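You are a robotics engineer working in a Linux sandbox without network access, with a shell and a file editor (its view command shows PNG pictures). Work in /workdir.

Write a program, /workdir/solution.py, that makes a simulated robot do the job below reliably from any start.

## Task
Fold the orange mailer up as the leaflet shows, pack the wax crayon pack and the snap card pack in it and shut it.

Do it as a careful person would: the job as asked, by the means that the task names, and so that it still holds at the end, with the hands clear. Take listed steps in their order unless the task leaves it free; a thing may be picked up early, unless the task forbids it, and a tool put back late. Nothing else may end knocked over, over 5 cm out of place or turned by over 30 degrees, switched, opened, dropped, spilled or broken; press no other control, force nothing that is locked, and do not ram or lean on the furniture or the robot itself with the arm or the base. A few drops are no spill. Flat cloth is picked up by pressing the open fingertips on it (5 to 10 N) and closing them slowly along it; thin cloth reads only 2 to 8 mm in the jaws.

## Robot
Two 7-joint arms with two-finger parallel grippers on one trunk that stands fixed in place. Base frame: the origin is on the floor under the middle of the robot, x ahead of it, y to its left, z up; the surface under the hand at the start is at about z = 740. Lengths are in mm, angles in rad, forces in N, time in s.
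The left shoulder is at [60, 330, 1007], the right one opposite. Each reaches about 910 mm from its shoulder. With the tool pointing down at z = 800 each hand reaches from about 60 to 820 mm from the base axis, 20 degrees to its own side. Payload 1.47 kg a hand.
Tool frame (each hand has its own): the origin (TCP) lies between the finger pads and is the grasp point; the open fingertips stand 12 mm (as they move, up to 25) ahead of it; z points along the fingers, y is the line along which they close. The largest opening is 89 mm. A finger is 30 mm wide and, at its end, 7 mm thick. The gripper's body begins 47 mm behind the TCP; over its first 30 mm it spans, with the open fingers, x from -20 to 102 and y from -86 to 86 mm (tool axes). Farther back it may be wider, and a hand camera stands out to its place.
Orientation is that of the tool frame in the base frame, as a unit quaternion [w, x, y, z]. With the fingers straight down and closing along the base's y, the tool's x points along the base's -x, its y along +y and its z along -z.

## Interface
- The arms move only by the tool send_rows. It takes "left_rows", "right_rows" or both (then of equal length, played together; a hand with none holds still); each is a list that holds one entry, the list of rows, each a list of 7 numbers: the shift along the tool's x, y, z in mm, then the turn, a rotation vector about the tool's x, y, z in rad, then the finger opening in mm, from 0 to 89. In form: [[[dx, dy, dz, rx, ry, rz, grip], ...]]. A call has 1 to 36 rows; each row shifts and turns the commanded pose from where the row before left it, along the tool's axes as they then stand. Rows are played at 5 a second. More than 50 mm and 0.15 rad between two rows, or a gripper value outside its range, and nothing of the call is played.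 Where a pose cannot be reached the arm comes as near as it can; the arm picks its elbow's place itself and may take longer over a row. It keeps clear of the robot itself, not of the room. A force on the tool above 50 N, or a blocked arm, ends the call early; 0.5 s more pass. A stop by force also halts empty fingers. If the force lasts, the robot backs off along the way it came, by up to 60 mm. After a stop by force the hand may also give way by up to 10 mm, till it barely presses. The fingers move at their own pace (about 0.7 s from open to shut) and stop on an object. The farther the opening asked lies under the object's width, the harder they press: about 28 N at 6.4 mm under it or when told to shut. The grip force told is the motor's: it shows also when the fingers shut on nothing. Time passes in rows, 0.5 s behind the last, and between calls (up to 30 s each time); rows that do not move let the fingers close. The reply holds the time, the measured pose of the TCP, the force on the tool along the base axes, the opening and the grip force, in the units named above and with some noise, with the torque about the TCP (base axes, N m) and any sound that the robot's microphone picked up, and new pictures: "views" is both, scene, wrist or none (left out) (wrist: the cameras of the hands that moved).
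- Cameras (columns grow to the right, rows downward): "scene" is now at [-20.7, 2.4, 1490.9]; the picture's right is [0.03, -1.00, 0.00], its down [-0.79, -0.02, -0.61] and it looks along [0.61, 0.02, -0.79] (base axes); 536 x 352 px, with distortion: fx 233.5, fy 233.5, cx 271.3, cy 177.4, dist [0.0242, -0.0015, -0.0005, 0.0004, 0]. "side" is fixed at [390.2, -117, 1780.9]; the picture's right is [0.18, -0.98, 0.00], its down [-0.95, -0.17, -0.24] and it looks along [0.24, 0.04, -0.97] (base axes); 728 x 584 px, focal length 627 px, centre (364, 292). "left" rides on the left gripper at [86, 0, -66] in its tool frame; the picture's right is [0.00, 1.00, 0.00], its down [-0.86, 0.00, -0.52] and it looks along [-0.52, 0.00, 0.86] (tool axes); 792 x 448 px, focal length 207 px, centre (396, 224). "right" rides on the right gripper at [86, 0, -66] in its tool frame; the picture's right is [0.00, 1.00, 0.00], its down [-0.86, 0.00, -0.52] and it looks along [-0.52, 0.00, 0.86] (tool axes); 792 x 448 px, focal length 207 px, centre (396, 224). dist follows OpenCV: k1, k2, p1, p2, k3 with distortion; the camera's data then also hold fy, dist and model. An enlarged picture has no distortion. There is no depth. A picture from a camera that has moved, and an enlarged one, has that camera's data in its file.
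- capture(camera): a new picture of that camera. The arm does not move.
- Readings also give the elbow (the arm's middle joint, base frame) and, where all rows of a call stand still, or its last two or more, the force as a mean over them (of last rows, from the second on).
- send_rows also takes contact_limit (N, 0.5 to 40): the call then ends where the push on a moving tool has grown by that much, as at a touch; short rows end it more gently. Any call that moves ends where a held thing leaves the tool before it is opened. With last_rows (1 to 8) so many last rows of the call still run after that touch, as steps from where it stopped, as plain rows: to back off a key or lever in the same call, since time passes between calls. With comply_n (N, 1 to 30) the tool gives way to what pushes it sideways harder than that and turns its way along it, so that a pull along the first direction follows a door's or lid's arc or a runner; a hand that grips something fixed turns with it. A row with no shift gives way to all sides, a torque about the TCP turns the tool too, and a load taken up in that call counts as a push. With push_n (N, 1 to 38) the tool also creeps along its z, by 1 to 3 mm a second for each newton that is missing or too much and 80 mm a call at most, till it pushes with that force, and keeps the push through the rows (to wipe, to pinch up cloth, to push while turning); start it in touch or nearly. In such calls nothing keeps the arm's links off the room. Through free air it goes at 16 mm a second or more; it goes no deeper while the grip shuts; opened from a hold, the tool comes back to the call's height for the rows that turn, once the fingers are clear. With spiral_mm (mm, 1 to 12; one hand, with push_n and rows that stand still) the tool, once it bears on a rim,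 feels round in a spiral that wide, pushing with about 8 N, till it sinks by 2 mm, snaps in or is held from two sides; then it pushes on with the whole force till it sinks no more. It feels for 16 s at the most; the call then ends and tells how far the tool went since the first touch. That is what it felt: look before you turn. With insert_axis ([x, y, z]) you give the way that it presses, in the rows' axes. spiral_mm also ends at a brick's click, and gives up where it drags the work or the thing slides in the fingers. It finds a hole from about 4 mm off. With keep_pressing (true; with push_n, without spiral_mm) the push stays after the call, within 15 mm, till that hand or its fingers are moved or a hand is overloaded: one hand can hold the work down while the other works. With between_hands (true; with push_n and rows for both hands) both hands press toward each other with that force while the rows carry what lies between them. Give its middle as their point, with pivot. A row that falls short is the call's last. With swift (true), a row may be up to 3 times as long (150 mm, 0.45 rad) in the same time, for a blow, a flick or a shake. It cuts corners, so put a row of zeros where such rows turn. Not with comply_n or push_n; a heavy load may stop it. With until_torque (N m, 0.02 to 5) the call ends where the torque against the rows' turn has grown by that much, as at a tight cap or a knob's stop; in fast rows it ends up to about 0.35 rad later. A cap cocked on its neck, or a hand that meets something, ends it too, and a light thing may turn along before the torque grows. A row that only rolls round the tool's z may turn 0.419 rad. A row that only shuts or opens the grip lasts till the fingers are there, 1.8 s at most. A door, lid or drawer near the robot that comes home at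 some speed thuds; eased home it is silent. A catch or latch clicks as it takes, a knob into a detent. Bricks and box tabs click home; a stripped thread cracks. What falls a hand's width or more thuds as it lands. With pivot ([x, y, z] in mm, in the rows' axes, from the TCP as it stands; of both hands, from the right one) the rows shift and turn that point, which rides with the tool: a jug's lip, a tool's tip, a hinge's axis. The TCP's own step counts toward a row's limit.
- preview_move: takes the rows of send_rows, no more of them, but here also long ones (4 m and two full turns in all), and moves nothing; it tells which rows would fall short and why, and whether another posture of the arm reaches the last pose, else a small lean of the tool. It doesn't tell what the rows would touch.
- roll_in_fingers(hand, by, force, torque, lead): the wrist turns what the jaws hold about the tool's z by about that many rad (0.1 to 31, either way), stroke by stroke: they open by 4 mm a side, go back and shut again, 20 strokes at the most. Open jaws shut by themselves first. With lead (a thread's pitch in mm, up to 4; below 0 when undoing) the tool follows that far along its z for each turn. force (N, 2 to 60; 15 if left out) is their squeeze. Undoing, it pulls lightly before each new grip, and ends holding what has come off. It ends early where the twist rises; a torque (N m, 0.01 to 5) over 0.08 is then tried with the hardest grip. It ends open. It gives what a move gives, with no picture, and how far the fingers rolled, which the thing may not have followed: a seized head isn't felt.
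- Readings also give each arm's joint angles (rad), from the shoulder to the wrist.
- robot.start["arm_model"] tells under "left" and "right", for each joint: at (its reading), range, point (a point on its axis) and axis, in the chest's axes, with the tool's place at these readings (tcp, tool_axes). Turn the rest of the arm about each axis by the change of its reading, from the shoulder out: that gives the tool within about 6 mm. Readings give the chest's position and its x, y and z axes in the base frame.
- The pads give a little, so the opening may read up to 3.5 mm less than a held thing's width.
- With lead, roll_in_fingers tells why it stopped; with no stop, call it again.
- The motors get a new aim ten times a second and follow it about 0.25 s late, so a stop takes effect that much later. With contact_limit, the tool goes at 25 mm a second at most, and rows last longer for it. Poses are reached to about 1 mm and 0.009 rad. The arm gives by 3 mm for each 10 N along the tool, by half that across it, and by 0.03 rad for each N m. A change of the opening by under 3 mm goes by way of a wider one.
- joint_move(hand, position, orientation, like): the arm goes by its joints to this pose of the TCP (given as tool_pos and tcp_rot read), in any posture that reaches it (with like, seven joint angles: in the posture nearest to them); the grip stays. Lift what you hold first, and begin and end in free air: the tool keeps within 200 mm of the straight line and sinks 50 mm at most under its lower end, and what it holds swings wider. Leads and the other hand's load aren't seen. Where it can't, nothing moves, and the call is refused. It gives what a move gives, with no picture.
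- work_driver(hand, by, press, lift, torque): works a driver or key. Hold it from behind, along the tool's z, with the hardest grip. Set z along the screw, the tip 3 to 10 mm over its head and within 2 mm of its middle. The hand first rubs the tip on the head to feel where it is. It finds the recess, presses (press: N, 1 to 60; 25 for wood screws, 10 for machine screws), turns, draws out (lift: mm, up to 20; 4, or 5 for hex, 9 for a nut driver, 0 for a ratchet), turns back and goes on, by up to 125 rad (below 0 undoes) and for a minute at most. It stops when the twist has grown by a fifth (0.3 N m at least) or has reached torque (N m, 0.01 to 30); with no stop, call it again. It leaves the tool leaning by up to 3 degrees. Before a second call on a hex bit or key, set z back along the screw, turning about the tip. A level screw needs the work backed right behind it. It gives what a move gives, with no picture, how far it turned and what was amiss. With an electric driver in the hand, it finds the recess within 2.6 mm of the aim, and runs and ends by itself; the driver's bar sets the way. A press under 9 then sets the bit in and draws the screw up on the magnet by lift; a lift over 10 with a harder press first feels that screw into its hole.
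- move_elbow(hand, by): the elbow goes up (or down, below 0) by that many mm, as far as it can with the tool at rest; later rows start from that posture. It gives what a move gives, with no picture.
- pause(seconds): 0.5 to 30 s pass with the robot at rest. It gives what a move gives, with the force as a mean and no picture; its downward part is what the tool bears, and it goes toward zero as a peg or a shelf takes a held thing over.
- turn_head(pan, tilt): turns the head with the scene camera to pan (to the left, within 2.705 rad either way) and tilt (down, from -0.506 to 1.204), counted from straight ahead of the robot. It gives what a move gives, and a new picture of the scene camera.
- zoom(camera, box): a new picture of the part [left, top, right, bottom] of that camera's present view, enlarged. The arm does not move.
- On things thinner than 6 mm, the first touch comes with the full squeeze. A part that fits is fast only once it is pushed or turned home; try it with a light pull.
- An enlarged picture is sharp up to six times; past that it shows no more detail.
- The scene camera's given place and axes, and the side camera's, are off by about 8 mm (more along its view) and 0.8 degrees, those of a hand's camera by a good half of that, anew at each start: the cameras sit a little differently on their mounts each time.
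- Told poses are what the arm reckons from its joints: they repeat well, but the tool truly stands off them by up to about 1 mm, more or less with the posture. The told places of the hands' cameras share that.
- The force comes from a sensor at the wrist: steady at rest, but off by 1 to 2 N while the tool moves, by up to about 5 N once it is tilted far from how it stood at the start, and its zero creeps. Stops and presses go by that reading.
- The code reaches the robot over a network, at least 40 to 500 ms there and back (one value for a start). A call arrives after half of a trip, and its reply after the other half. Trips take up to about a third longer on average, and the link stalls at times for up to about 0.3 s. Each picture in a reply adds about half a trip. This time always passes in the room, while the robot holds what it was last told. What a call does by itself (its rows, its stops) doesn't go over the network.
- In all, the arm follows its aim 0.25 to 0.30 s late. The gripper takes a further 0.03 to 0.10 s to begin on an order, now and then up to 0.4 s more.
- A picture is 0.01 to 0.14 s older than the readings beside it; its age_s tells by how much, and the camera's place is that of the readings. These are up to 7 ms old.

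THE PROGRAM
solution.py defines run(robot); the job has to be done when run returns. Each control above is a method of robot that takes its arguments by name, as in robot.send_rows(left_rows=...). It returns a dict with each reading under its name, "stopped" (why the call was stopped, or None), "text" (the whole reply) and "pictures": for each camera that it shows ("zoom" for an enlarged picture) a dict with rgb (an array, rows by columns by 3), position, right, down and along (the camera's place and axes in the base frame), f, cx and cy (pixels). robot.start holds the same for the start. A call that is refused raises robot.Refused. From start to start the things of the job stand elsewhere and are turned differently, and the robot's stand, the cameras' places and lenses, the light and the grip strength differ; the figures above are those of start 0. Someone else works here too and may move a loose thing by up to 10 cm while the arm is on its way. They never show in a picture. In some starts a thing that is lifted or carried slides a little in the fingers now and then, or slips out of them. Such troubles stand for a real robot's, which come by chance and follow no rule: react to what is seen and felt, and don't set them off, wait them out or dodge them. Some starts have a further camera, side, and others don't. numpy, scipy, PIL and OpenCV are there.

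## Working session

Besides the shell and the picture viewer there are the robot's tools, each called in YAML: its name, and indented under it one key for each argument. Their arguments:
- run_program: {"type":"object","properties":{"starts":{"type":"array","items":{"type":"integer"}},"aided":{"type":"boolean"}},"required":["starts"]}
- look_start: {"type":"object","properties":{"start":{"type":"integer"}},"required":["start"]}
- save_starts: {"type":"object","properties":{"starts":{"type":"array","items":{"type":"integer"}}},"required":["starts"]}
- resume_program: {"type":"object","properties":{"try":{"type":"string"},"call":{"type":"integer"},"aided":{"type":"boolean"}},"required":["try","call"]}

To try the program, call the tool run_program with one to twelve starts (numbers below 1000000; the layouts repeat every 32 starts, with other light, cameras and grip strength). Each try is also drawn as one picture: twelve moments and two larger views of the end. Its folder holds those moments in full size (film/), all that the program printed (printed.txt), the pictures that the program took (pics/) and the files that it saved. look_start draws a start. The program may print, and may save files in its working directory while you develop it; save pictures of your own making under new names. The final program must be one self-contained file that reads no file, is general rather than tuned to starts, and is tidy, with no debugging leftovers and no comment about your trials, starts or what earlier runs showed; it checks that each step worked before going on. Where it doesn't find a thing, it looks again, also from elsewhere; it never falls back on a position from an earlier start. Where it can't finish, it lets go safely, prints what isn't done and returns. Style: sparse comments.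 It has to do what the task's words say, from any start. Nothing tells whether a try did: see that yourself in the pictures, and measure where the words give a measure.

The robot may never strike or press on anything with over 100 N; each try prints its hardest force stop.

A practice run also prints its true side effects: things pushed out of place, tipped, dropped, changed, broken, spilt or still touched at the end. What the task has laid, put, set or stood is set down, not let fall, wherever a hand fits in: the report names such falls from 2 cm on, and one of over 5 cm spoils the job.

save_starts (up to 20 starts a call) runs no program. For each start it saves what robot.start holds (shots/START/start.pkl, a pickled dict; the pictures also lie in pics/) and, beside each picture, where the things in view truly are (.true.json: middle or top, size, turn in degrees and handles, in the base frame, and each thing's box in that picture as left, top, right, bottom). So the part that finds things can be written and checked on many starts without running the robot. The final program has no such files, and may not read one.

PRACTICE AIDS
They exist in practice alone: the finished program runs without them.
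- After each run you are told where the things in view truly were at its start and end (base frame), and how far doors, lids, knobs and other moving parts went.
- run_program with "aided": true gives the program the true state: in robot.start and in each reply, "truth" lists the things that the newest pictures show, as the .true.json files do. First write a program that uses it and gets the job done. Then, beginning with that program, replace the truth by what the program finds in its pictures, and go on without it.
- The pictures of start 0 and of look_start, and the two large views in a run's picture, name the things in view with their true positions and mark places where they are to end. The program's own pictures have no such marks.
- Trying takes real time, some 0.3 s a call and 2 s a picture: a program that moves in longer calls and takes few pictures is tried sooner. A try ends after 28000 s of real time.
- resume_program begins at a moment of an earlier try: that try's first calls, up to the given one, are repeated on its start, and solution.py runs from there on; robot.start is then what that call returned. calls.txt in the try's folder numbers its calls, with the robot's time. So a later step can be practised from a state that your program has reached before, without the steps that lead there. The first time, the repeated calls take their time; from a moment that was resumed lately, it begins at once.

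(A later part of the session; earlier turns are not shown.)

```bash
cd /workdir && ls && wc -l dev/*.py && cat dev/core.py
```

```text
__pycache__
brief.sh
dev
ex.sh
mk.sh
pics
runs
shots
show.sh
solution.py
start0
tmp
  107 dev/cage.py
  270 dev/core.py
   71 dev/devtools.py
  131 dev/job.py
  105 dev/lid.py
  168 dev/packs.py
  167 dev/scene.py
  122 dev/sides.py
  205 dev/sight.py
   33 dev/util.py
  105 dev/walls.py
 1484 total
import re

import numpy as np
import cv2
from scipy.ndimage import map_coordinates
from scipy.spatial.transform import Rotation

HANDS = ('left', 'right')
UP = np.array([0.0, 0.0, 1.0])
TABLE, CARD = 740.0, 2.5
ORANGE = (6, 31, 0.58, (1, -1, 0))
GIVE = 0.46  # mm that a hand yields for each newton
BRINK = 36  # how far off the table's edge a fingertip must stay to go below it


class Failure(Exception):
    """The job can't be finished."""


class Snag(Exception):
    """A step went wrong and may be tried again."""


def unit(v):
    v = np.asarray(v, float)
    return v / np.linalg.norm(v)


def turn(vector):
    return Rotation.from_rotvec(vector).as_matrix()


def turn_vector(R):
    return Rotation.from_matrix(R).as_rotvec()


def axes(z, x):
    z = unit(z)
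    x = unit(np.asarray(x, float) - z * (z @ x))
    return np.stack([x, np.cross(z, x), z], 1)


def cos(degrees):
    return np.cos(np.radians(degrees))


def sin(degrees):
    return np.sin(np.radians(degrees))


def wrap(degrees):
    return (degrees + 180) % 360 - 180


def steps(a, b, size):
    return np.linspace(a, b, max(1, int(np.ceil(abs(b - a) / size))) + 1)[1:]


def other(hand):
    return HANDS[hand == 'left']


def side_of(hand):
    return 1 if hand == 'left' else -1


def tip_reach(grip):
    """How far the fingertips stand ahead of the TCP at this opening."""
    return np.sqrt(55.0 ** 2 - (grip / 2 - 9) ** 2) - 29.9


def at_tip(tip, R, grip=0, x=0, y=0):
    """The pose that puts the point (x, y) of the fingertips' plane at tip."""
    return np.asarray(tip, float) - R @ [x, y, tip_reach(grip)], R, grip


def raised(pose, height):
    return pose[0] + height * UP, pose[1], pose[2]


def landing(pose, depth):
    """Poses that slow down to a pose from above and go on by depth."""
    return [raised(pose, h) for h in (35, 16, 8, 5, 3, 1.5, 0, *steps(0, -depth, 2.5))]


class Frame:
    """Mailer axes: u along the front wall, v toward the lid, z up from the table."""

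    def __init__(self, origin, yaw, mirror=1):
        self.origin, self.yaw, self.mirror = np.array(origin, float), yaw, mirror
        self.R = turn(UP * np.radians(yaw)) * [mirror, 1, 1]

    def point(self, *p):
        return self.origin + self.way(*p)

    def way(self, *d):
        return self.R @ np.ravel(d)

    def local(self, p):
        return (np.asarray(p) - self.origin) @ self.R

    def tool(self, z, x):
        return axes(self.way(z), self.way(x))

    def facing(self, direction):
        """The same frame, mirrored if need be so that u points this way."""
        return Frame(self.origin, self.yaw, self.mirror * np.sign(self.R[:, 0] @ direction))


def lane_at(F, point, along, x):
    """How far along a way in the mailer one has to go from a point to come to this x of the base."""
    return (x - F.point(point)[0]) / F.way(along)[0]


class Chain:
    """Kinematics of one arm, used to choose postures away from the joint limits."""

    def __init__(self, start, hand):
        model = start['arm_model'][hand]
        chest, place = np.array(start['chest axes'], float).T, np.array(start['chest position'], float)
        self.hand, self.at = hand, np.array(model['at'])
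        self.low, self.high = np.array(model['range']).T
        self.points = np.array(model['point']) @ chest.T + place
        self.axes = np.array([unit(a) for a in np.array(model['axis']) @ chest.T])
        self.tcp = chest @ model['tcp'] + place
        self.tool = Rotation.from_matrix(chest @ np.array(model['tool_axes']).T).as_matrix()
        self.cross = [np.cross(np.eye(3), a) for a in self.axes]

    def forward(self, q):
        R, shift, points, ways = np.eye(3), np.zeros(3), np.empty((7, 3)), np.empty((7, 3))
        for i, (K, angle) in enumerate(zip(self.cross, q - self.at)):
            points[i], ways[i] = R @ self.points[i] + shift, R @ self.axes[i]
            R = R @ (np.eye(3) + np.sin(angle) * K + (1 - np.cos(angle)) * K @ K)
            shift = points[i] - R @ self.points[i]
        return R @ self.tcp + shift, R @ self.tool, points, ways

    def solve(self, p, R, q, rest):
        for i in range(40):
            at, now, points, ways = self.forward(q)
            error = np.r_[(p - at) / 300, turn_vector(R @ now.T)]
            if i > 8 and np.linalg.norm(error) < 1e-3:
                break
            J = np.vstack([np.cross(ways, at - points).T / 300, ways.T])
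            change = J.T @ np.linalg.solve(J @ J.T + 2e-3 * np.eye(6), error)
            if i < 8:
                change += (np.eye(7) - np.linalg.pinv(J) @ J) @ (0.3 * (rest - q))
            q = np.clip(q + change * min(1, 0.5 / max(1e-9, abs(change).max())), self.low + 0.03, self.high - 0.03)
        return q, np.linalg.norm(error)

    def posture(self, p, R):
        """The best joint angles for a pose, and by how much they miss it."""
        reach = p - self.points[0]
        rest = np.array([-side_of(self.hand) * np.arctan2(reach[1], reach[0]), 0.3, 0, 1.6, 0, 1.2, 0])
        found = [self.solve(p, R, rest + [0, 0, 0, 0, q5, 0, q7], rest) for q7 in (0, -2, 2) for q5 in (0, -1.2, 1.2)]

        def cost(item):
            q, error = item
            return (100 * (error > 2e-3) + error + abs(q[2]) + 0.5 * abs(q[4]) + 0.3 * abs(q[6])
                    + 3 * max(0, abs(q[6]) - 2.6) + 2 * (q[5] < 0))
        return min(found, key=cost)


class Arms:
    """Moves the hands through absolute poses (position, axes, opening)."""

    def __init__(self, robot):
        self.robot, self.last, self.clicks = robot, robot.start, 0
        self.chains = {h: Chain(robot.start, h) for h in HANDS}
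        self.aim = {h: (*self.pose(h), float(np.clip(self.opening(h), 0, 89))) for h in HANDS}

    def pose(self, hand):
        w, x, y, z = self.last[hand + '_tcp_rot']
        return np.array(self.last[hand + '_tool_pos'], float), Rotation.from_quat([x, y, z, w]).as_matrix()

    def tip(self, hand):
        p, R = self.pose(hand)
        return p + R[:, 2] * tip_reach(self.opening(hand))

    def force(self, hand):
        return np.array(self.last[hand + '_contact_force'], float)

    def opening(self, hand):
        return self.last[hand + '_opening']

    def note(self, reply):
        self.last = reply
        self.clicks += reply['text'].partition('heard:')[2].count('click')
        return reply

    def settle(self, *hands):
        """After a stop, the robot goes on from the measured poses."""
        for hand in hands:
            self.aim[hand] = (*self.pose(hand), self.aim[hand][2])

    def wait(self, seconds):
        self.note(self.robot.pause(seconds=seconds))

    def path(self, hand, poses, step=45, angle=0.14):
        p, R, grip = self.aim[hand]
        path = []
        for q, Q, opening in poses:
            twist = turn_vector(R.T @ Q)
            count = max(np.linalg.norm(q - p) / step, np.linalg.norm(twist) / angle)
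            path += [(p + (q - p) * k, R @ turn(twist * k), opening) for k in steps(0, 1, 1 / max(count, 1))]
            p, R = q, Q
        return path

    def play(self, paths, carrying=False, **options):
        """Plays the hands' paths together. With a contact limit, tells whether they ended at a touch."""
        length = max(map(len, paths.values()))
        for first in range(0, length, 36):
            rows = {}
            for hand, path in paths.items():
                rows[hand + '_rows'] = [[]]
                for i in range(first, min(first + 36, length)):
                    (p, R, _), (q, Q, grip) = self.aim[hand], path[min(i, len(path) - 1)]
                    rows[hand + '_rows'][0].append([*map(float, (*R.T @ (q - p), *turn_vector(R.T @ Q), grip))])
                    self.aim[hand] = q, Q, grip
            reply = self.note(self.robot.send_rows(**rows, **options))
            if reply['stopped'] or 'out of reach' in reply['text']:
                short = max(np.linalg.norm(self.pose(h)[0] - self.aim[h][0]) for h in paths)
                idle = {h: [self.aim[h]] for h in HANDS if h not in paths}
                self.settle(*(HANDS if reply['stopped'] else paths))
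                slip = re.search(r'row (\d+).*held thing left', reply['stopped'] or '')
                if slip and not carrying:
                    row = first + int(slip[1]) - 1
                    rest = {h: path[min(row, len(path) - 1):] for h, path in paths.items()}
                    return self.together({**rest, **idle}, **options)
                if reply['stopped'] and 'contact_limit' in options and not slip:
                    return True
                if reply['stopped'] or short > 6:
                    raise Snag(reply['stopped'] or 'a pose is out of reach')
        return False

    def go(self, hand, *poses, step=45, angle=0.14, **options):
        return self.play({hand: self.path(hand, poses, step, angle)}, **options)

    def shifted(self, hand, by=(0, 0, 0), grip=None):
        p, R, opening = self.aim[hand]
        return p + by, R, opening if grip is None else grip

    def shift(self, hand, by=(0, 0, 0), grip=None, **options):
        return self.go(hand, self.shifted(hand, by, grip), **options)

    def grip(self, opening, *hands):
        poses = {h: [self.shifted(h, grip=opening)] for h in hands if self.aim[h][2] != opening}
        if poses:
            self.together(poses)

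    def swing(self, hand, pose):
        """Goes to a pose in free air by the joints, in a posture with room to move on."""
        p, R, _ = pose
        x, y, z, w = map(float, Rotation.from_matrix(R).as_quat())
        like = self.chains[hand].posture(p, R)[0]
        self.note(self.robot.joint_move(hand=hand, position=[*map(float, p)], orientation=[w, x, y, z],
                                        like=[*map(float, like)]))
        self.aim[hand] = p, R, self.aim[hand][2]
        if self.last['stopped']:
            self.settle(*HANDS)
            raise Snag(self.last['stopped'])

    def together(self, poses, step=45, angle=0.14, **options):
        return self.play({h: self.path(h, p, step, angle) for h, p in poses.items()}, **options)

    def press(self, hand, pose, newtons):
        """Comes down on the card at this pose and bears on it."""
        self.go(hand, *landing(pose, GIVE * newtons))
        for _ in range(2):
            force = self.force(hand)
            self.shift(hand, np.clip([*0.25 * force[:2], GIVE * (force[2] - newtons)], -4, 4))
```

```bash
cd /workdir && cat dev/cage.py && cat dev/job.py && cat mk.sh brief.sh
```

```text
# Fingertip places in pairs of opposite inner corners of the blank's outline, each with its way out.
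CAGES = [[((s * 149.5, -74.5), (s, -1)), (far, (-s, 1))]
         for s in (1, -1) for far in ((-s * 149.5, 74.5), (-s * 85, 245.5))]
PIVOT = (0, 40, 0)


def frame_at(pivot, yaw, mirror=1):
    return Frame(pivot - Frame((0, 0, 0), yaw).way(PIVOT), yaw, mirror)


def frames_between(a, b, stride=1):
    start, end, twist = a.point(PIVOT), b.point(PIVOT), wrap(b.yaw - a.yaw)
    count = max(np.linalg.norm(end - start) / 14, abs(twist) / 3.5, stride) / stride
    return [frame_at(start + (end - start) * k, a.yaw + twist * k, a.mirror) for k in steps(0, 1, 1 / count)]


def routes(F, goal, edge):
    """The blank turns while it lies well on the table, and only then goes over the edge."""
    ways = [[F, goal]]
    if abs(wrap(goal.yaw - F.yaw)) > 8:
        (x, y, _), end = F.point(PIVOT), goal.point(PIVOT)[1]
        x = np.clip(x, edge + 110, edge + 160)
        ways = [[F, frame_at(np.array([x, first, TABLE]), F.yaw), frame_at(np.array([x, end, TABLE]), goal.yaw), goal]
                for first in (end, y)]
    return [[F] + [f for a, b in zip(stops, stops[1:]) for f in frames_between(a, b)] for stops in ways]


def reachable_part(A, frames, corners, leans, edge):
    off = {h: False for h in HANDS}
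    for i, F in enumerate(frames):
        tips = {h: F.point(*corners[h][0], 0) for h in HANDS}
        for h in HANDS:
            wrist = tips[h] - F.way(230 * sin(leans[h]) * corners[h][1][0], 0, 0)
            reach = np.linalg.norm((wrist - A.chains[h].points[0])[:2])
            if not 230 < reach < 695 or (off[h] and tips[h][0] > edge - 8):
                return frames[:i]
            off[h] |= tips[h][0] < edge - 12
        if tips['left'][1] - tips['right'][1] < 125 + 4 * sum(leans.values()):
            return frames[:i]
    return frames


def plan_stroke(A, S, goal):
    """The frames, corners and leans of the stroke that leaves the least of the way to the goal."""
    options = []
    for frames in routes(S.frame(), goal, S.edge):
        for corners in [dict(zip(HANDS, pair[::k])) for pair in CAGES for k in (1, -1)]:
            for leans in [dict(zip(HANDS, pair)) for pair in ((0, 0), (0, 25), (25, 0))]:
                part = reachable_part(A, frames, corners, leans, S.edge)
                if len(part) > 1:
                    options.append((1 - len(part) / len(frames) + 0.01 * sum(leans.values()), part, corners, leans))
    if not options:
        raise Failure('the blank is out of reach')
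    return min(options, key=lambda option: option[0])[1:]


def slide_blank(A, S, frames, corners, leans):
    """Slides the flat blank through the frames, caged between two fingertips."""
    F, middle = frames[0], frames[len(frames) // 2]
    log('stroke', len(frames), [c[0] for c in corners.values()], *leans.values())

    def pose(h, G, z, out=0):
        (spot, way), lean = corners[h], leans[h]
        away = np.sign((middle.point(*spot, 0) - A.chains[h].points[0]) @ middle.way(0, 1, 0))
        R = G.tool([way[0] * sin(lean), 0, -cos(lean)], [0, away, 0])
        return at_tip(G.point(*np.add(spot, out * np.array(way)), z + 6 * sin(lean)), R)
    A.grip(0, *HANDS)
    for h in HANDS:
        A.swing(h, pose(h, F, 120, 8))
    A.together({h: [pose(h, F, 35, 8)] for h in HANDS})
    S.glance(*HANDS)
    A.together({h: landing(pose(h, F, 0, 8), 1.8) for h in HANDS})
    st(A, F, 'down')
    height = {h: max(A.tip(h)[2] - TABLE - 6 * sin(leans[h]), -0.5) - 2 for h in HANDS}  # lest they climb
    S.expect(dict(enumerate([*frames[-1].origin[:2], frames[-1].yaw])))
    A.together({h: [pose(h, F, height[h], out) for out in (8, 5, 2, 0)] for h in HANDS})
    if A.together({h: [pose(h, G, height[h]) for G in frames] for h in HANDS}, contact_limit=18):
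        st(A, F, 'caught')
        raise Snag('a fingertip caught on something')
    st(A, frames[-1], 'moved %s %.0f' % (frames[-1].origin[:2], frames[-1].yaw))
    A.together({h: [A.shifted(h, 120 * UP)] for h in HANDS})


def slide_by_wall(A, S, goal):
    """Slides the mailer to the goal by its front wall."""
    F = S.frame()
    hand = 'left' if F.way(0, 1, 0)[1] + goal.way(0, 1, 0)[1] < -0.3 else 'right'
    F = F.facing([1, side_of(hand), 0])
    F.origin -= F.way(0, 37 * cos(S.angle('front')), 0)  # the pinch sets a leaning wall upright

    def pose(G, height=0, grip=0):
        return (*at_tip(G.point(-30, -57, 38 + height), G.tool(-UP, [1, 0, 0]))[:2], grip)
    A.grip(34, hand)
    A.swing(hand, pose(F, 100))
    A.go(hand, pose(F, 45, 34))
    S.glance(hand)
    A.go(hand, pose(F, 0, 34))
    A.grip(0, hand)
    st(A, F, 'pinch', [hand])
    if A.opening(hand) < 1.2:
        raise Snag('the fingers missed the front wall')
    S.expect(dict(enumerate([*goal.origin[:2], F.yaw + wrap(goal.yaw - F.yaw)])))
    A.go(hand, *map(pose, frames_between(F, goal, 2)))
    A.grip(34, hand)
    A.shift(hand, 110 * UP)


class Job:
    def __init__(self, robot):
        self.A = Arms(robot)
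        self.S = Scene(self.A)
        self.cards = Pack('snap card pack', (82, 56, 19), (255, 315, 0.27, (0.5, -1, 0.5)), 15)
        self.crayons = Pack('wax crayon pack', (95, 52, 18), (138, 200, 0.27, (-1, 0.5, 0.5)), 0)
        self.mishaps = Snag, robot.Refused

    def back_off(self):
        """Lets go and draws both hands back along their fingers and up."""
        A = self.A
        for hand in sorted(HANDS, key=lambda h: A.force(h)[2]):
            try:
                if A.opening(hand) > max(1.2, A.aim[hand][2] + 1):
                    A.grip(min(89, A.opening(hand) + 12), hand)
                if A.tip(hand)[2] < TABLE + 190:
                    A.shift(hand, -60 * A.aim[hand][1][:, 2], step=15)
                    A.shift(hand, max(0, TABLE + 150 - A.tip(hand)[2]) * UP, step=25)
            except self.mishaps:
                pass

    def achieve(self, aim, done, act, tries=3):
        """Acts and looks until the aim is seen to be reached."""
        for _ in range(tries):
            if done():
                return
            try:
                act()
            except self.mishaps as mishap:
                print(f'{aim}: {mishap}')
                log('SNAG', aim, str(mishap)[:200])
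                self.back_off()
            self.S.look()
            mark(self, aim)
        if not done():
            raise Failure(f'failed to {aim}')

    def clear_away(self, pack, frames):
        """Keeps a pack off the blank's way and out of the hands' room."""
        A, S = self.A, self.S

        def clear():
            locate(S, pack)
            return is_aside(S, pack.place, frames) and can_grasp(A, pack, pack.lean)
        self.achieve(f'move the {pack.name} aside', clear, lambda: park(A, S, pack, frames), 5)

    def bring(self, x, y, yaw, slack):
        A, S, goal = self.A, self.S, Frame([x, y, TABLE], yaw)

        def there():
            return abs(S.values[0] - x) < slack and abs(S.values[1] - y) < 25 and abs(wrap(S.values[2] - yaw)) < 3

        def slide():
            if S.angle('front') > 45:
                return slide_by_wall(A, S, goal)
            for pack in (self.cards, self.crayons):
                self.clear_away(pack, plan_stroke(A, S, goal)[0])
            slide_blank(A, S, *plan_stroke(A, S, goal))
        self.achieve('slide the mailer into place', there, slide, 7)

    def fold_walls(self):
        A, S = self.A, self.S
        side = 1 if abs(wrap(S.values[2])) < 90 else -1
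        aside = np.interp(S.edge, (310, 360), (-165, -40))  # a near wrist has to stay beside its shoulder
        for wall, fold, x, y, twist in (('front', fold_front, 79, aside, 12), ('back', fold_back, 89, 0, -4)):
            def act():
                self.bring(max(S.edge + x, 394), y * side, -90 + (90 - twist) * side, 5)
                fold(A, S)
            self.achieve(f'fold up the {wall} wall', lambda: S.angle(wall) > 74, act)

    def fold_ears(self):
        A, S = self.A, self.S
        for hand in HANDS[::-1]:
            def act():
                self.bring(max(S.edge + 75, 455), 0, -90, 25)
                fold_ears(A, S, hand)
            self.achieve('fold in the ears',
                         lambda: min(S.angle(ear, -side_of(hand)) for ear in ('front ear', 'back ear')) > 55, act)

    def roll_sides(self):
        A, S = self.A, self.S
        pressed = set()
        for hand in HANDS:
            def act():
                self.bring(S.edge + 6, 0, -90, 6)
                roll_side(A, S, hand)
                pressed.add(hand)

            def done():
                return hand in pressed and min(S.angle(part, -side_of(hand)) for part in ('outer', 'top', 'inner')) > 70
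            self.achieve('roll in the side walls', done, act)

    def pack_up(self):
        A, S = self.A, self.S
        self.bring(max(S.edge + 45, 480), 0, -90, 20)
        for pack, level, way in ((self.cards, CARD, (0, 1, 0)), (self.crayons, CARD + 19, (1, 0, 0))):
            def act():
                locate(S, pack)
                if not can_grasp(A, pack, pack.lean):
                    self.clear_away(pack, [])
                stow(A, S, pack, level, way)
            self.achieve(f'pack the {pack.name}', lambda: is_packed(S, pack), act, 6)

    def shut(self):
        A, S = self.A, self.S

        def act():
            tuck_wings(A, S)
            tuck_flap(A, S)
            press_lid(A, S)
        self.achieve('shut the lid', lambda: S.angle('lid') > 84, act, 1)


def run(robot):
    job = Job(Spy(robot))
    stages = [('find the mailer', job.S.survey), ('fold up the walls', job.fold_walls),
              ('fold in the ears', job.fold_ears), ('roll in the side walls', job.roll_sides),
              ('pack both packs', job.pack_up), ('shut the lid', job.shut)]
    stages = resume(job, stages)
    for i, (_, stage) in enumerate(stages):
        try:
            stage()
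        except (Failure, *job.mishaps) as reason:
            job.back_off()
            print(f'Stopped: {reason}. Not done: {", ".join(name for name, _ in stages[i:])}.')
            log('FAILED', reason)
            return
    print('The mailer is folded, packed and shut.')
    log('DONE')
#!/bin/bash
# mk.sh [run call stage [until]]
cd /workdir; cat dev/{core,devtools,sight,scene,cage,walls,sides,packs,lid,job}.py > solution.py
if [ -n "$1" ]; then python3 - "$@" <<'P'
import sys,pickle,glob
r=pickle.load(open(glob.glob(f'/workdir/runs/{sys.argv[1]}*/state_{sys.argv[2]}.pkl')[0],'rb')); r['stage']=int(sys.argv[3])
if len(sys.argv)>4: r['until']=int(sys.argv[4])
r['step']=len(sys.argv)>5
open('/workdir/solution.py','a').write(f'\nRESUME = {r!r}\n')
P
fi
python3 -m py_compile solution.py
#!/bin/bash
cd /workdir; date; n=$(ls runs | tail -1 | cut -c1-3); n=${1:-$n}
for d in runs/${n}_*; do echo "== $d $(grep -c '^stroke' $d/log.txt) strokes, $(grep -c '^park' $d/log.txt) parks, clicks $(grep -c 'SOUND.*click' $d/log.txt), pinches $(grep -c '^g0' $d/log.txt)"; grep -E "^(STOP|SNAG|FAILED|DONE|REACH|JUMP|caught|SOUND.*thud)" $d/log.txt | grep -v "STOP.*held thing" | cut -c1-150; done
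```

```bash
cd /workdir && cat dev/sight.py dev/scene.py
```

```text
def rectangle(u0, u1, v0, v1):
    return [(u0, v0), (u1, v0), (u1, v1), (u0, v1)]


def blank_panels():
    """For each panel: its parent, a point of its hinge, the way from the hinge into it, and its outline."""
    flap = [(77.5, 229), (77.5, 266.5), (76, 274), (71.6, 280.6), (65, 285), (57.5, 286.5)]
    wing = [(3, 0), (4, 8), (8, 17), (15, 27), (24, 35), (35, 44), (50, 54), (85, 54), (104, 0)]
    ear = [(90.3, 59), (142, 59), (142, 101), (117, 115.5), (90.3, 117)]
    panels = {'floor': (None, None, None, rectangle(-93, 93, -57, 57)),
              'front': ('floor', (0, -57), (0, -1), rectangle(-90.3, 90.3, -119, -57)),
              'back': ('floor', (0, 57), (0, 1), rectangle(-90.3, 90.3, 57, 119)),
              'lid': ('back', (0, 119), (0, 1), rectangle(-82.5, 82.5, 119, 229)),
              'flap': ('lid', (0, 229), (0, 1), flap + [(-u, v) for u, v in flap[::-1]])}
    for s in (1, -1):
        for name, parent, hinge, outline in (
                ('outer', 'floor', 93, rectangle(93, 156, -58, 58)),
                ('top', ('outer', s), 156, rectangle(156, 163, -54.5, 54.5)),
                ('inner', ('top', s), 163, [(163, -54), (223.5, -51), (226, -40), (226, 40), (223.5, 51), (163, 54)]),
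                ('front ear', 'front', 90.3, [(u, -v) for u, v in ear]),
                ('back ear', 'back', 90.3, ear),
                ('wing', 'lid', 82, [(82 + d, 119 + v) for v, d in wing])):
            panels[name, s] = parent, (s * hinge, 0), (s, 0), [(s * u, v) for u, v in outline]
    return panels


def prism(outline, height):
    """Points along the edges of a flat convex part."""
    corners = np.array(outline, float)
    ring = [a + (b - a) * k for a, b in zip(corners, np.roll(corners, -1, 0))
            for k in steps(0, 1, 5 / np.linalg.norm(b - a))]
    posts = [(*c, z) for c in corners for z in steps(0, height, 5)[:-1]]
    return np.array([(*p, z) for z in (0, height) for p in ring] + posts)


PANELS = blank_panels()
HINGES = list(PANELS)[1:]
CLOUDS = {name: prism(panel[3], CARD) for name, panel in PANELS.items()}


def placed(clouds, x, y, yaw):
    R = turn(UP * np.radians(yaw))
    return [cloud @ R.T + (x, y, TABLE) for cloud in clouds]


def mailer_parts(values):
    """The panels' points for x, y, yaw and the hinges' angles."""
    moves = {'floor': (np.eye(3), np.zeros(3))}
    for name, angle in zip(HINGES, values[3:]):
        parent, hinge, way, _ = PANELS[name]
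        R, shift = moves[parent]
        fold, pivot = turn(np.radians(angle) * np.array([way[1], -way[0], 0])), np.array([*hinge, CARD / 2])
        moves[name] = R @ fold, shift + R @ (pivot - fold @ pivot)
    return placed([CLOUDS[name] @ R.T + shift for name, (R, shift) in moves.items()], *values[:3])


def filled(mask):
    outlines = cv2.findContours(mask, cv2.RETR_EXTERNAL, cv2.CHAIN_APPROX_SIMPLE)[0]
    return cv2.drawContours(np.zeros_like(mask), outlines, -1, 1, -1)


def grown(mask, pixels):
    return cv2.dilate(mask, np.ones((2 * pixels + 1,) * 2, np.uint8))


def sample(image, pixels):
    return map_coordinates(image, [pixels[..., 1], pixels[..., 0]], output=float, order=1)


def slope(image, pixels, reach):
    change = np.stack([sample(image, pixels + d) - sample(image, pixels - d) for d in reach * np.eye(2)], 1)
    return change / (np.linalg.norm(change, axis=1, keepdims=True) + 1e-9)


class View:
    """A hand camera's picture at twice its size. The mount holds the camera's shift and turn from its told place."""

    def __init__(self, picture, mount):
        self.mount, self.position = mount, np.array(picture['position'], float)
        self.axes = np.array([picture[k] for k in ('right', 'down', 'along')], float).T
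        self.f, self.centre = 2 * picture['f'], 2 * np.array([picture['cx'], picture['cy']]) - 0.5
        self.rgb = cv2.resize(cv2.GaussianBlur(picture['rgb'].astype(np.float32) / 255, (0, 0), 0.6), None, fx=2, fy=2)
        self.hue, self.saturation, self.value = cv2.split(cv2.cvtColor(self.rgb, cv2.COLOR_RGB2HSV))
        self.size = np.array(self.hue.shape[::-1])
        self.pale = (self.saturation < 0.36) & (self.value > 0.3) & (self.hue > 38) & (self.hue < 140)

    def camera(self):
        return self.position + self.axes @ self.mount[:3], self.axes @ turn(np.radians(self.mount[3:]))

    def project(self, points):
        """Pixels; far outside the picture for points that aren't in front of the camera."""
        position, R = self.camera()
        local = (points - position) @ R
        depth = local[..., 2:]
        return np.where(depth > 15, self.f * local[..., :2] / np.maximum(depth, 15) + self.centre, -1e6)

    def on_plane(self, pixels, z):
        position, R = self.camera()
        rays = np.c_[(pixels - self.centre) / self.f, np.ones(len(pixels))] @ R.T
        return position + rays * (z - position[2]) / np.minimum(rays[:, 2:], -1e-3)

    def inside(self, pixels):
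        return ((pixels > 6) & (pixels < self.size - 7)).all(-1)

    def patch(self, colour):
        """The pixels of a colour, with their border put halfway up the change of colour."""
        low, high, saturation, mix = colour
        core = (self.hue > low) & (self.hue < high) & (self.saturation > saturation) & (self.value > 0.14)
        strength = self.rgb @ np.array(mix, np.float32)
        core = cv2.morphologyEx(np.uint8(core & (strength > 0.045)), cv2.MORPH_OPEN, np.ones((5, 5), np.uint8))
        return np.uint8(strength > 0.5 * grown(strength * core, 5)) & grown(core, 3)

    def allow_for_glare(self, mask):
        """Bright spots on or beside a glossy thing no longer count as bare table."""
        usual = np.median(np.r_[self.value[self.pale & (grown(mask, 40) > 0)], 0.5])
        self.pale &= grown(pieces(np.uint8(self.value > 1.12 * usual), grown(mask, 12)), 12) == 0

    def draw(self, parts, shrink=1):
        image = np.zeros(self.size[::-1] // shrink, np.uint8)
        for part in parts:
            pixels = self.project(part)
            pixels = (pixels[pixels[:, 0] > -1e5] + 0.5) / shrink - 0.5
            if len(pixels) > 2:
                cv2.fillConvexPoly(image, cv2.convexHull(np.int32(np.round(pixels * 8))), 1, cv2.LINE_8, 3)
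        return image


def pieces(mask, near):
    """The connected pieces of a mask that reach into another."""
    labels = cv2.connectedComponents(mask)[1]
    return np.uint8(np.isin(labels, labels[(near > 0) & (mask > 0)]))


def largest(mask):
    count, labels, stats, _ = cv2.connectedComponentsWithStats(mask)
    return np.uint8(labels == 1 + np.argmax(stats[1:, 4])) if count > 1 else mask


def signed_distance(mask):
    out, inside = (cv2.distanceTransform(m, cv2.DIST_L2, cv2.DIST_MASK_PRECISE) for m in (1 - mask, mask))
    return np.where(mask, 0.5 - inside, out - 0.5)


class Sighting:
    """Fits a model, given as a function from values to convex parts, to its masks in some views."""

    def __init__(self, model, views, masks):
        self.model, self.views, self.masks = model, views, masks
        self.distances = [signed_distance(m) for m in masks]
        self.small = [(m[2::4, 2::4] > 0, v.pale[2::4, 2::4] & (m[2::4, 2::4] == 0)) for v, m in zip(views, masks)]

    def misfit(self, values, slack=0):
        """Area of the thing outside the model and of bare table inside it, as a share of the thing's area."""
        parts, wrong = self.model(values), 0
        for view, (seen, bare) in zip(self.views, self.small):
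            drawn = view.draw(parts, 4)
            wrong += np.count_nonzero(seen & (grown(drawn, slack) == 0))
            wrong += np.count_nonzero(bare & (grown(1 - drawn, slack + 1) == 0))
        return wrong / max(1, sum(np.count_nonzero(seen) for seen, _ in self.small))

    def search(self, values, strides):
        """Walks downhill on the misfit in ever shorter strides."""
        values, best = np.array(values, float), self.misfit(values)
        for scale in (1, 1, 0.5, 0.5, 0.25):
            for stride in np.diag(strides)[np.nonzero(strides)] * scale:
                for change in (stride, -stride):
                    while (misfit := self.misfit(values + change)) < best - 0.002:
                        values, best = values + change, misfit
        return values

    def outline(self, view, parts):
        """Which of the parts' points lie on their outline in this view, and its normals there."""
        drawn = filled(cv2.morphologyEx(view.draw(parts), cv2.MORPH_CLOSE, np.ones((5, 5), np.uint8)))
        pixels = view.project(np.vstack(parts))
        chosen = np.flatnonzero(view.inside(pixels))
        chosen = chosen[sample(drawn, pixels[chosen]) + sample(1 - grown(1 - drawn, 1), pixels[chosen]) < 1.8]
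        return chosen, -slope(cv2.blur(np.float32(drawn), (7, 7)), pixels[chosen], 2)

    def refine(self, values, spread, mounts=()):
        """Draws the model's outline onto that of the masks. The cameras' mounts, if given, are adjusted too."""
        count, prior = len(values), np.r_[values, np.zeros(6 * len(mounts))]
        spread = np.r_[spread, np.tile([5, 5, 7, 0.5, 0.5, 0.5], len(mounts))]
        free, state = np.flatnonzero(spread), np.concatenate([values, *mounts])

        def parts_at(state):
            for i, mount in enumerate(mounts):
                mount[:] = state[count + 6 * i:][:6]
            return self.model(state[:count])

        def pixels_at(state, outlines):
            points = np.vstack(parts_at(state))
            return [view.project(points[chosen]) for view, (chosen, _) in zip(self.views, outlines)]
        for reach in (40, 30, 22, 16, 12, 9, 7, 5, 4, 4):
            outlines = [self.outline(view, parts_at(state)) for view in self.views]
            pixels, normals = pixels_at(state, outlines), np.vstack([n for _, n in outlines])
            gaps = np.concatenate([sample(d, p) for d, p in zip(self.distances, pixels)])
            alike = (np.vstack([slope(d, p, 3) for d, p in zip(self.distances, pixels)]) * normals).sum(1) > 0.75
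            weights = alike * np.maximum(0, 1 - (gaps / reach) ** 2) ** 2 / (2 + reach / 4) ** 2
            J = np.stack([((np.vstack(pixels_at(state + change, outlines)) - np.vstack(pixels)) * normals).sum(1)
                          for change in 0.01 * np.eye(len(state))[free]], 1).clip(-1, 1) / 0.01
            state[free] -= np.linalg.solve(J.T * weights @ J + np.diag(spread[free] ** -2.0),
                                           J.T * weights @ gaps + (state - prior)[free] / spread[free] ** 2)
        parts_at(state)
        return state[:count]


class Pack:
    def __init__(self, name, size, colour, lean):
        self.name, self.size, self.colour, self.lean, self.place = name, size, colour, lean, None
        self.cloud = prism(rectangle(-size[0] / 2, size[0] / 2, -size[1] / 2, size[1] / 2), size[2])

    def parts(self, values):
        return placed([self.cloud], *values)

    def mask(self, view):
        mask = view.patch(self.colour)
        pixels = np.argwhere(mask)[:, ::-1]
        spots = view.on_plane(pixels, TABLE + 10)
        mask[tuple(pixels[(abs(spots[:, :2] - (580, 0)) > (400, 640)).any(1), ::-1].T)] = 0
        mask &= largest(grown(mask, 4))
        if mask.any():
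            cv2.fillConvexPoly(mask, cv2.convexHull(cv2.findNonZero(mask)), 1)
            view.allow_for_glare(mask)
        return mask

    def find(self, views):
        """Sets the place (x, y, yaw) of the pack if it is seen lying flat on the table."""
        seen = sorted(((self.mask(v), v) for v in views), key=lambda item: item[0].sum(), reverse=True)
        seen = [(mask, view) for mask, view in seen[:2] if mask.sum() > max(300, 0.25 * seen[0][0].sum())]
        for count in range(len(seen), 0, -1):
            masks, views = zip(*seen[:count])
            sighting = Sighting(self.parts, views, masks)
            middle = views[0].on_plane(np.argwhere(masks[0])[:, ::-1], TABLE + self.size[2] / 2).mean(0)
            guesses = [sighting.refine(sighting.search([*middle[:2], yaw], [6, 6, 12]), [20, 20, 20])
                       for yaw in (0, 60, 120)]
            place = min(guesses, key=sighting.misfit)
            log('  pack', self.name[:4], place, '%.3f' % sighting.misfit(place, 1), pack_error(self, place))
            if sighting.misfit(place, 1) < 0.05:
                self.place = place
                return True
        return False


def watch_pose(hand, x, height):
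    side = side_of(hand)
    return at_tip((x, 270 * side, TABLE + height), axes([0, -side * sin(35), -cos(35)], [1, 0, 0]))


def mailer_sighting(views):
    return Sighting(mailer_parts, views, [filled(largest(v.patch(ORANGE))) for v in views])


def table_grid(x_step, y_step, width):
    x, y = np.meshgrid(np.arange(190, 1000, x_step), np.arange(-width, width, y_step), indexing='ij')
    return np.stack([x, y, np.full(x.shape, TABLE)], -1)


def orange_middle(sighting):
    grid = table_grid(5, 5, 600)
    seen = sum(sample(mask, view.project(grid)) for view, mask in zip(sighting.views, sighting.masks)) > 0.5
    return grid[seen].mean(0) if seen.sum() > 200 else None


def table_edge(views):
    """The x at which the dark floor gives way to the table."""
    grid, found = table_grid(1, 5, 380), []
    for view in views:
        pixels = view.project(grid)
        green, pale = sample(view.rgb[..., 1], pixels), sample(np.uint8(view.pale), pixels) > 0.5
        rise = green[6:-4] - green[:-10]
        rise *= (rise > 0.3 * (green[6:-4] + green[:-10] + 0.05)) & view.inside(pixels)[:-10] & pale[10:]
        found += list(grid[3:, 0, 0][rise.argmax(0)][rise.max(0) > 0.1])
    found = np.array(found)
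    agreeing = max((found[abs(found - x) < 4] for x in found), key=len, default=[])
    return np.median(agreeing) if len(agreeing) > 25 else None


class Scene:
    """What the hand cameras have shown of the table, the mailer and the packs."""

    def __init__(self, A):
        self.A, self.mounts = A, {h: np.zeros(6) for h in HANDS}
        self.values, self.edge, self.views, self.expected = None, None, [], {}

    def frame(self):
        return Frame([*self.values[:2], TABLE], self.values[2])

    def angle(self, *hinge):
        return self.values[3 + HINGES.index(hinge if len(hinge) > 1 else hinge[0])]

    def view(self, hand):
        return View(self.A.robot.capture(camera=hand)['pictures'][hand], self.mounts[hand])

    def watch(self, x, height):
        for hand in HANDS:
            self.A.swing(hand, watch_pose(hand, np.clip(x + 30, 420, 680), height))
        self.views = [self.view(h) for h in HANDS]
        return self.views

    def find_blank(self, views):
        sighting = mailer_sighting(views)
        middle = orange_middle(sighting)
        if middle is None:
            return None
        spread = np.r_[20, 20, 8, np.zeros(len(HINGES))]
        guesses = [sighting.search(np.r_[frame_at(middle, yaw).origin[:2], yaw, 0 * spread[3:]], spread)
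                   for yaw in range(0, 360, 30)]
        values = sighting.refine(min(guesses, key=sighting.misfit), spread, [self.mounts[h] for h in HANDS])
        log('  blank', values[:3], '%.3f' % sighting.misfit(values, 1), *self.mounts.values())
        return values if sighting.misfit(values, 1) < 0.02 else None

    def survey(self):
        """Finds the flat blank and the table's edge. Seen from two sides, the blank also calibrates the cameras."""
        R = axes(-UP, [-1, 0, 0])
        for x, y in ((570, 140), (660, 200), (480, 120)):
            self.mounts, views = {h: np.zeros(6) for h in HANDS}, []
            for tip in ((x - 160, y + 110, TABLE + 140), (x, y, TABLE + 270)):
                self.A.together({h: [at_tip(np.multiply(tip, (1, side_of(h), 1)), R, 89)] for h in HANDS})
                views += [self.view(h) for h in HANDS]
            values = self.find_blank(views[2:])
            if values is not None:
                self.A.grip(0, *HANDS)
                views += self.watch(values[0], 280)
                self.values, self.edge, self.views = self.find_blank(views), table_edge(views[4:]), views[2:]
                log('edge', self.edge)
                if self.values is not None and self.edge is not None:
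                    return
        raise Failure("the mailer or the table's edge can't be seen")

    def expect(self, changes):
        """Notes what the step in hand will make of the hinges, or of the place (0, 1, 2)."""
        self.expected.update({k if k in (0, 1, 2) else 3 + HINGES.index(k): v for k, v in changes.items()})

    def match(self, views):
        sighting, changed = mailer_sighting(views), list(self.expected)
        hoped, spread = self.values.copy(), np.r_[8, 8, 4, np.full(len(HINGES), 2.0)]
        hoped[changed], spread[changed] = list(self.expected.values()), 12
        values = sighting.refine(hoped, spread)
        if sighting.misfit(values, 1) > 0.004:
            log('  search', '%.3f' % sighting.misfit(values, 1))
            strides = np.r_[25, 25, 8, np.where(spread[3:] > 2, 25, 10)]
            guesses = [sighting.search(sighting.search(guess, strides * (np.arange(len(strides)) < 3)), strides)
                       for guess in (hoped, self.values, (hoped + self.values) / 2)]
            values = min([values] + [sighting.refine(g, np.maximum(spread, 6)) for g in guesses], key=sighting.misfit)
        report(self, values, sighting)
        return values if sighting.misfit(values, 1) < 0.03 else None

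    def look(self):
        x = self.expected.get(0, self.values[0])
        for ahead, height in ((0, 280 if self.angle('back') < 45 else 220), (60, 320), (-50, 260)):
            values = self.match(self.watch(x + ahead, height))
            if values is not None:
                self.values, self.expected = values, {}
                return
        raise Failure("the mailer's shape can't be made out")

    def glance(self, *hands):
        """Checks from close by that the mailer still lies where it was seen."""
        sighting = mailer_sighting([self.view(h) for h in hands])
        values = sighting.refine(self.values, np.r_[8, 8, 4, np.full(len(HINGES), 3.0)])
        log('  glance', values[:3] - self.values[:3], '%.3f' % sighting.misfit(values, 2))
        if sighting.misfit(values, 2) > 0.05 or (abs(values - self.values)[:3] > (9, 9, 4)).any():
            raise Snag('the mailer has been moved')

    def is_bare(self, spot, pack):
        """Whether there is only table, or this pack, around a spot."""
        disc = spot + [(r * cos(a), r * sin(a), 0) for r in (0, 25, 45, 62) for a in range(0, 360, 20)]
        bare = np.linalg.norm(disc[:, :2] - pack.place[:2], axis=1) < 72
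        for view in self.views:
            bare |= sample(np.uint8(view.pale), view.project(disc)) > 0.5
        return bare.all()
```

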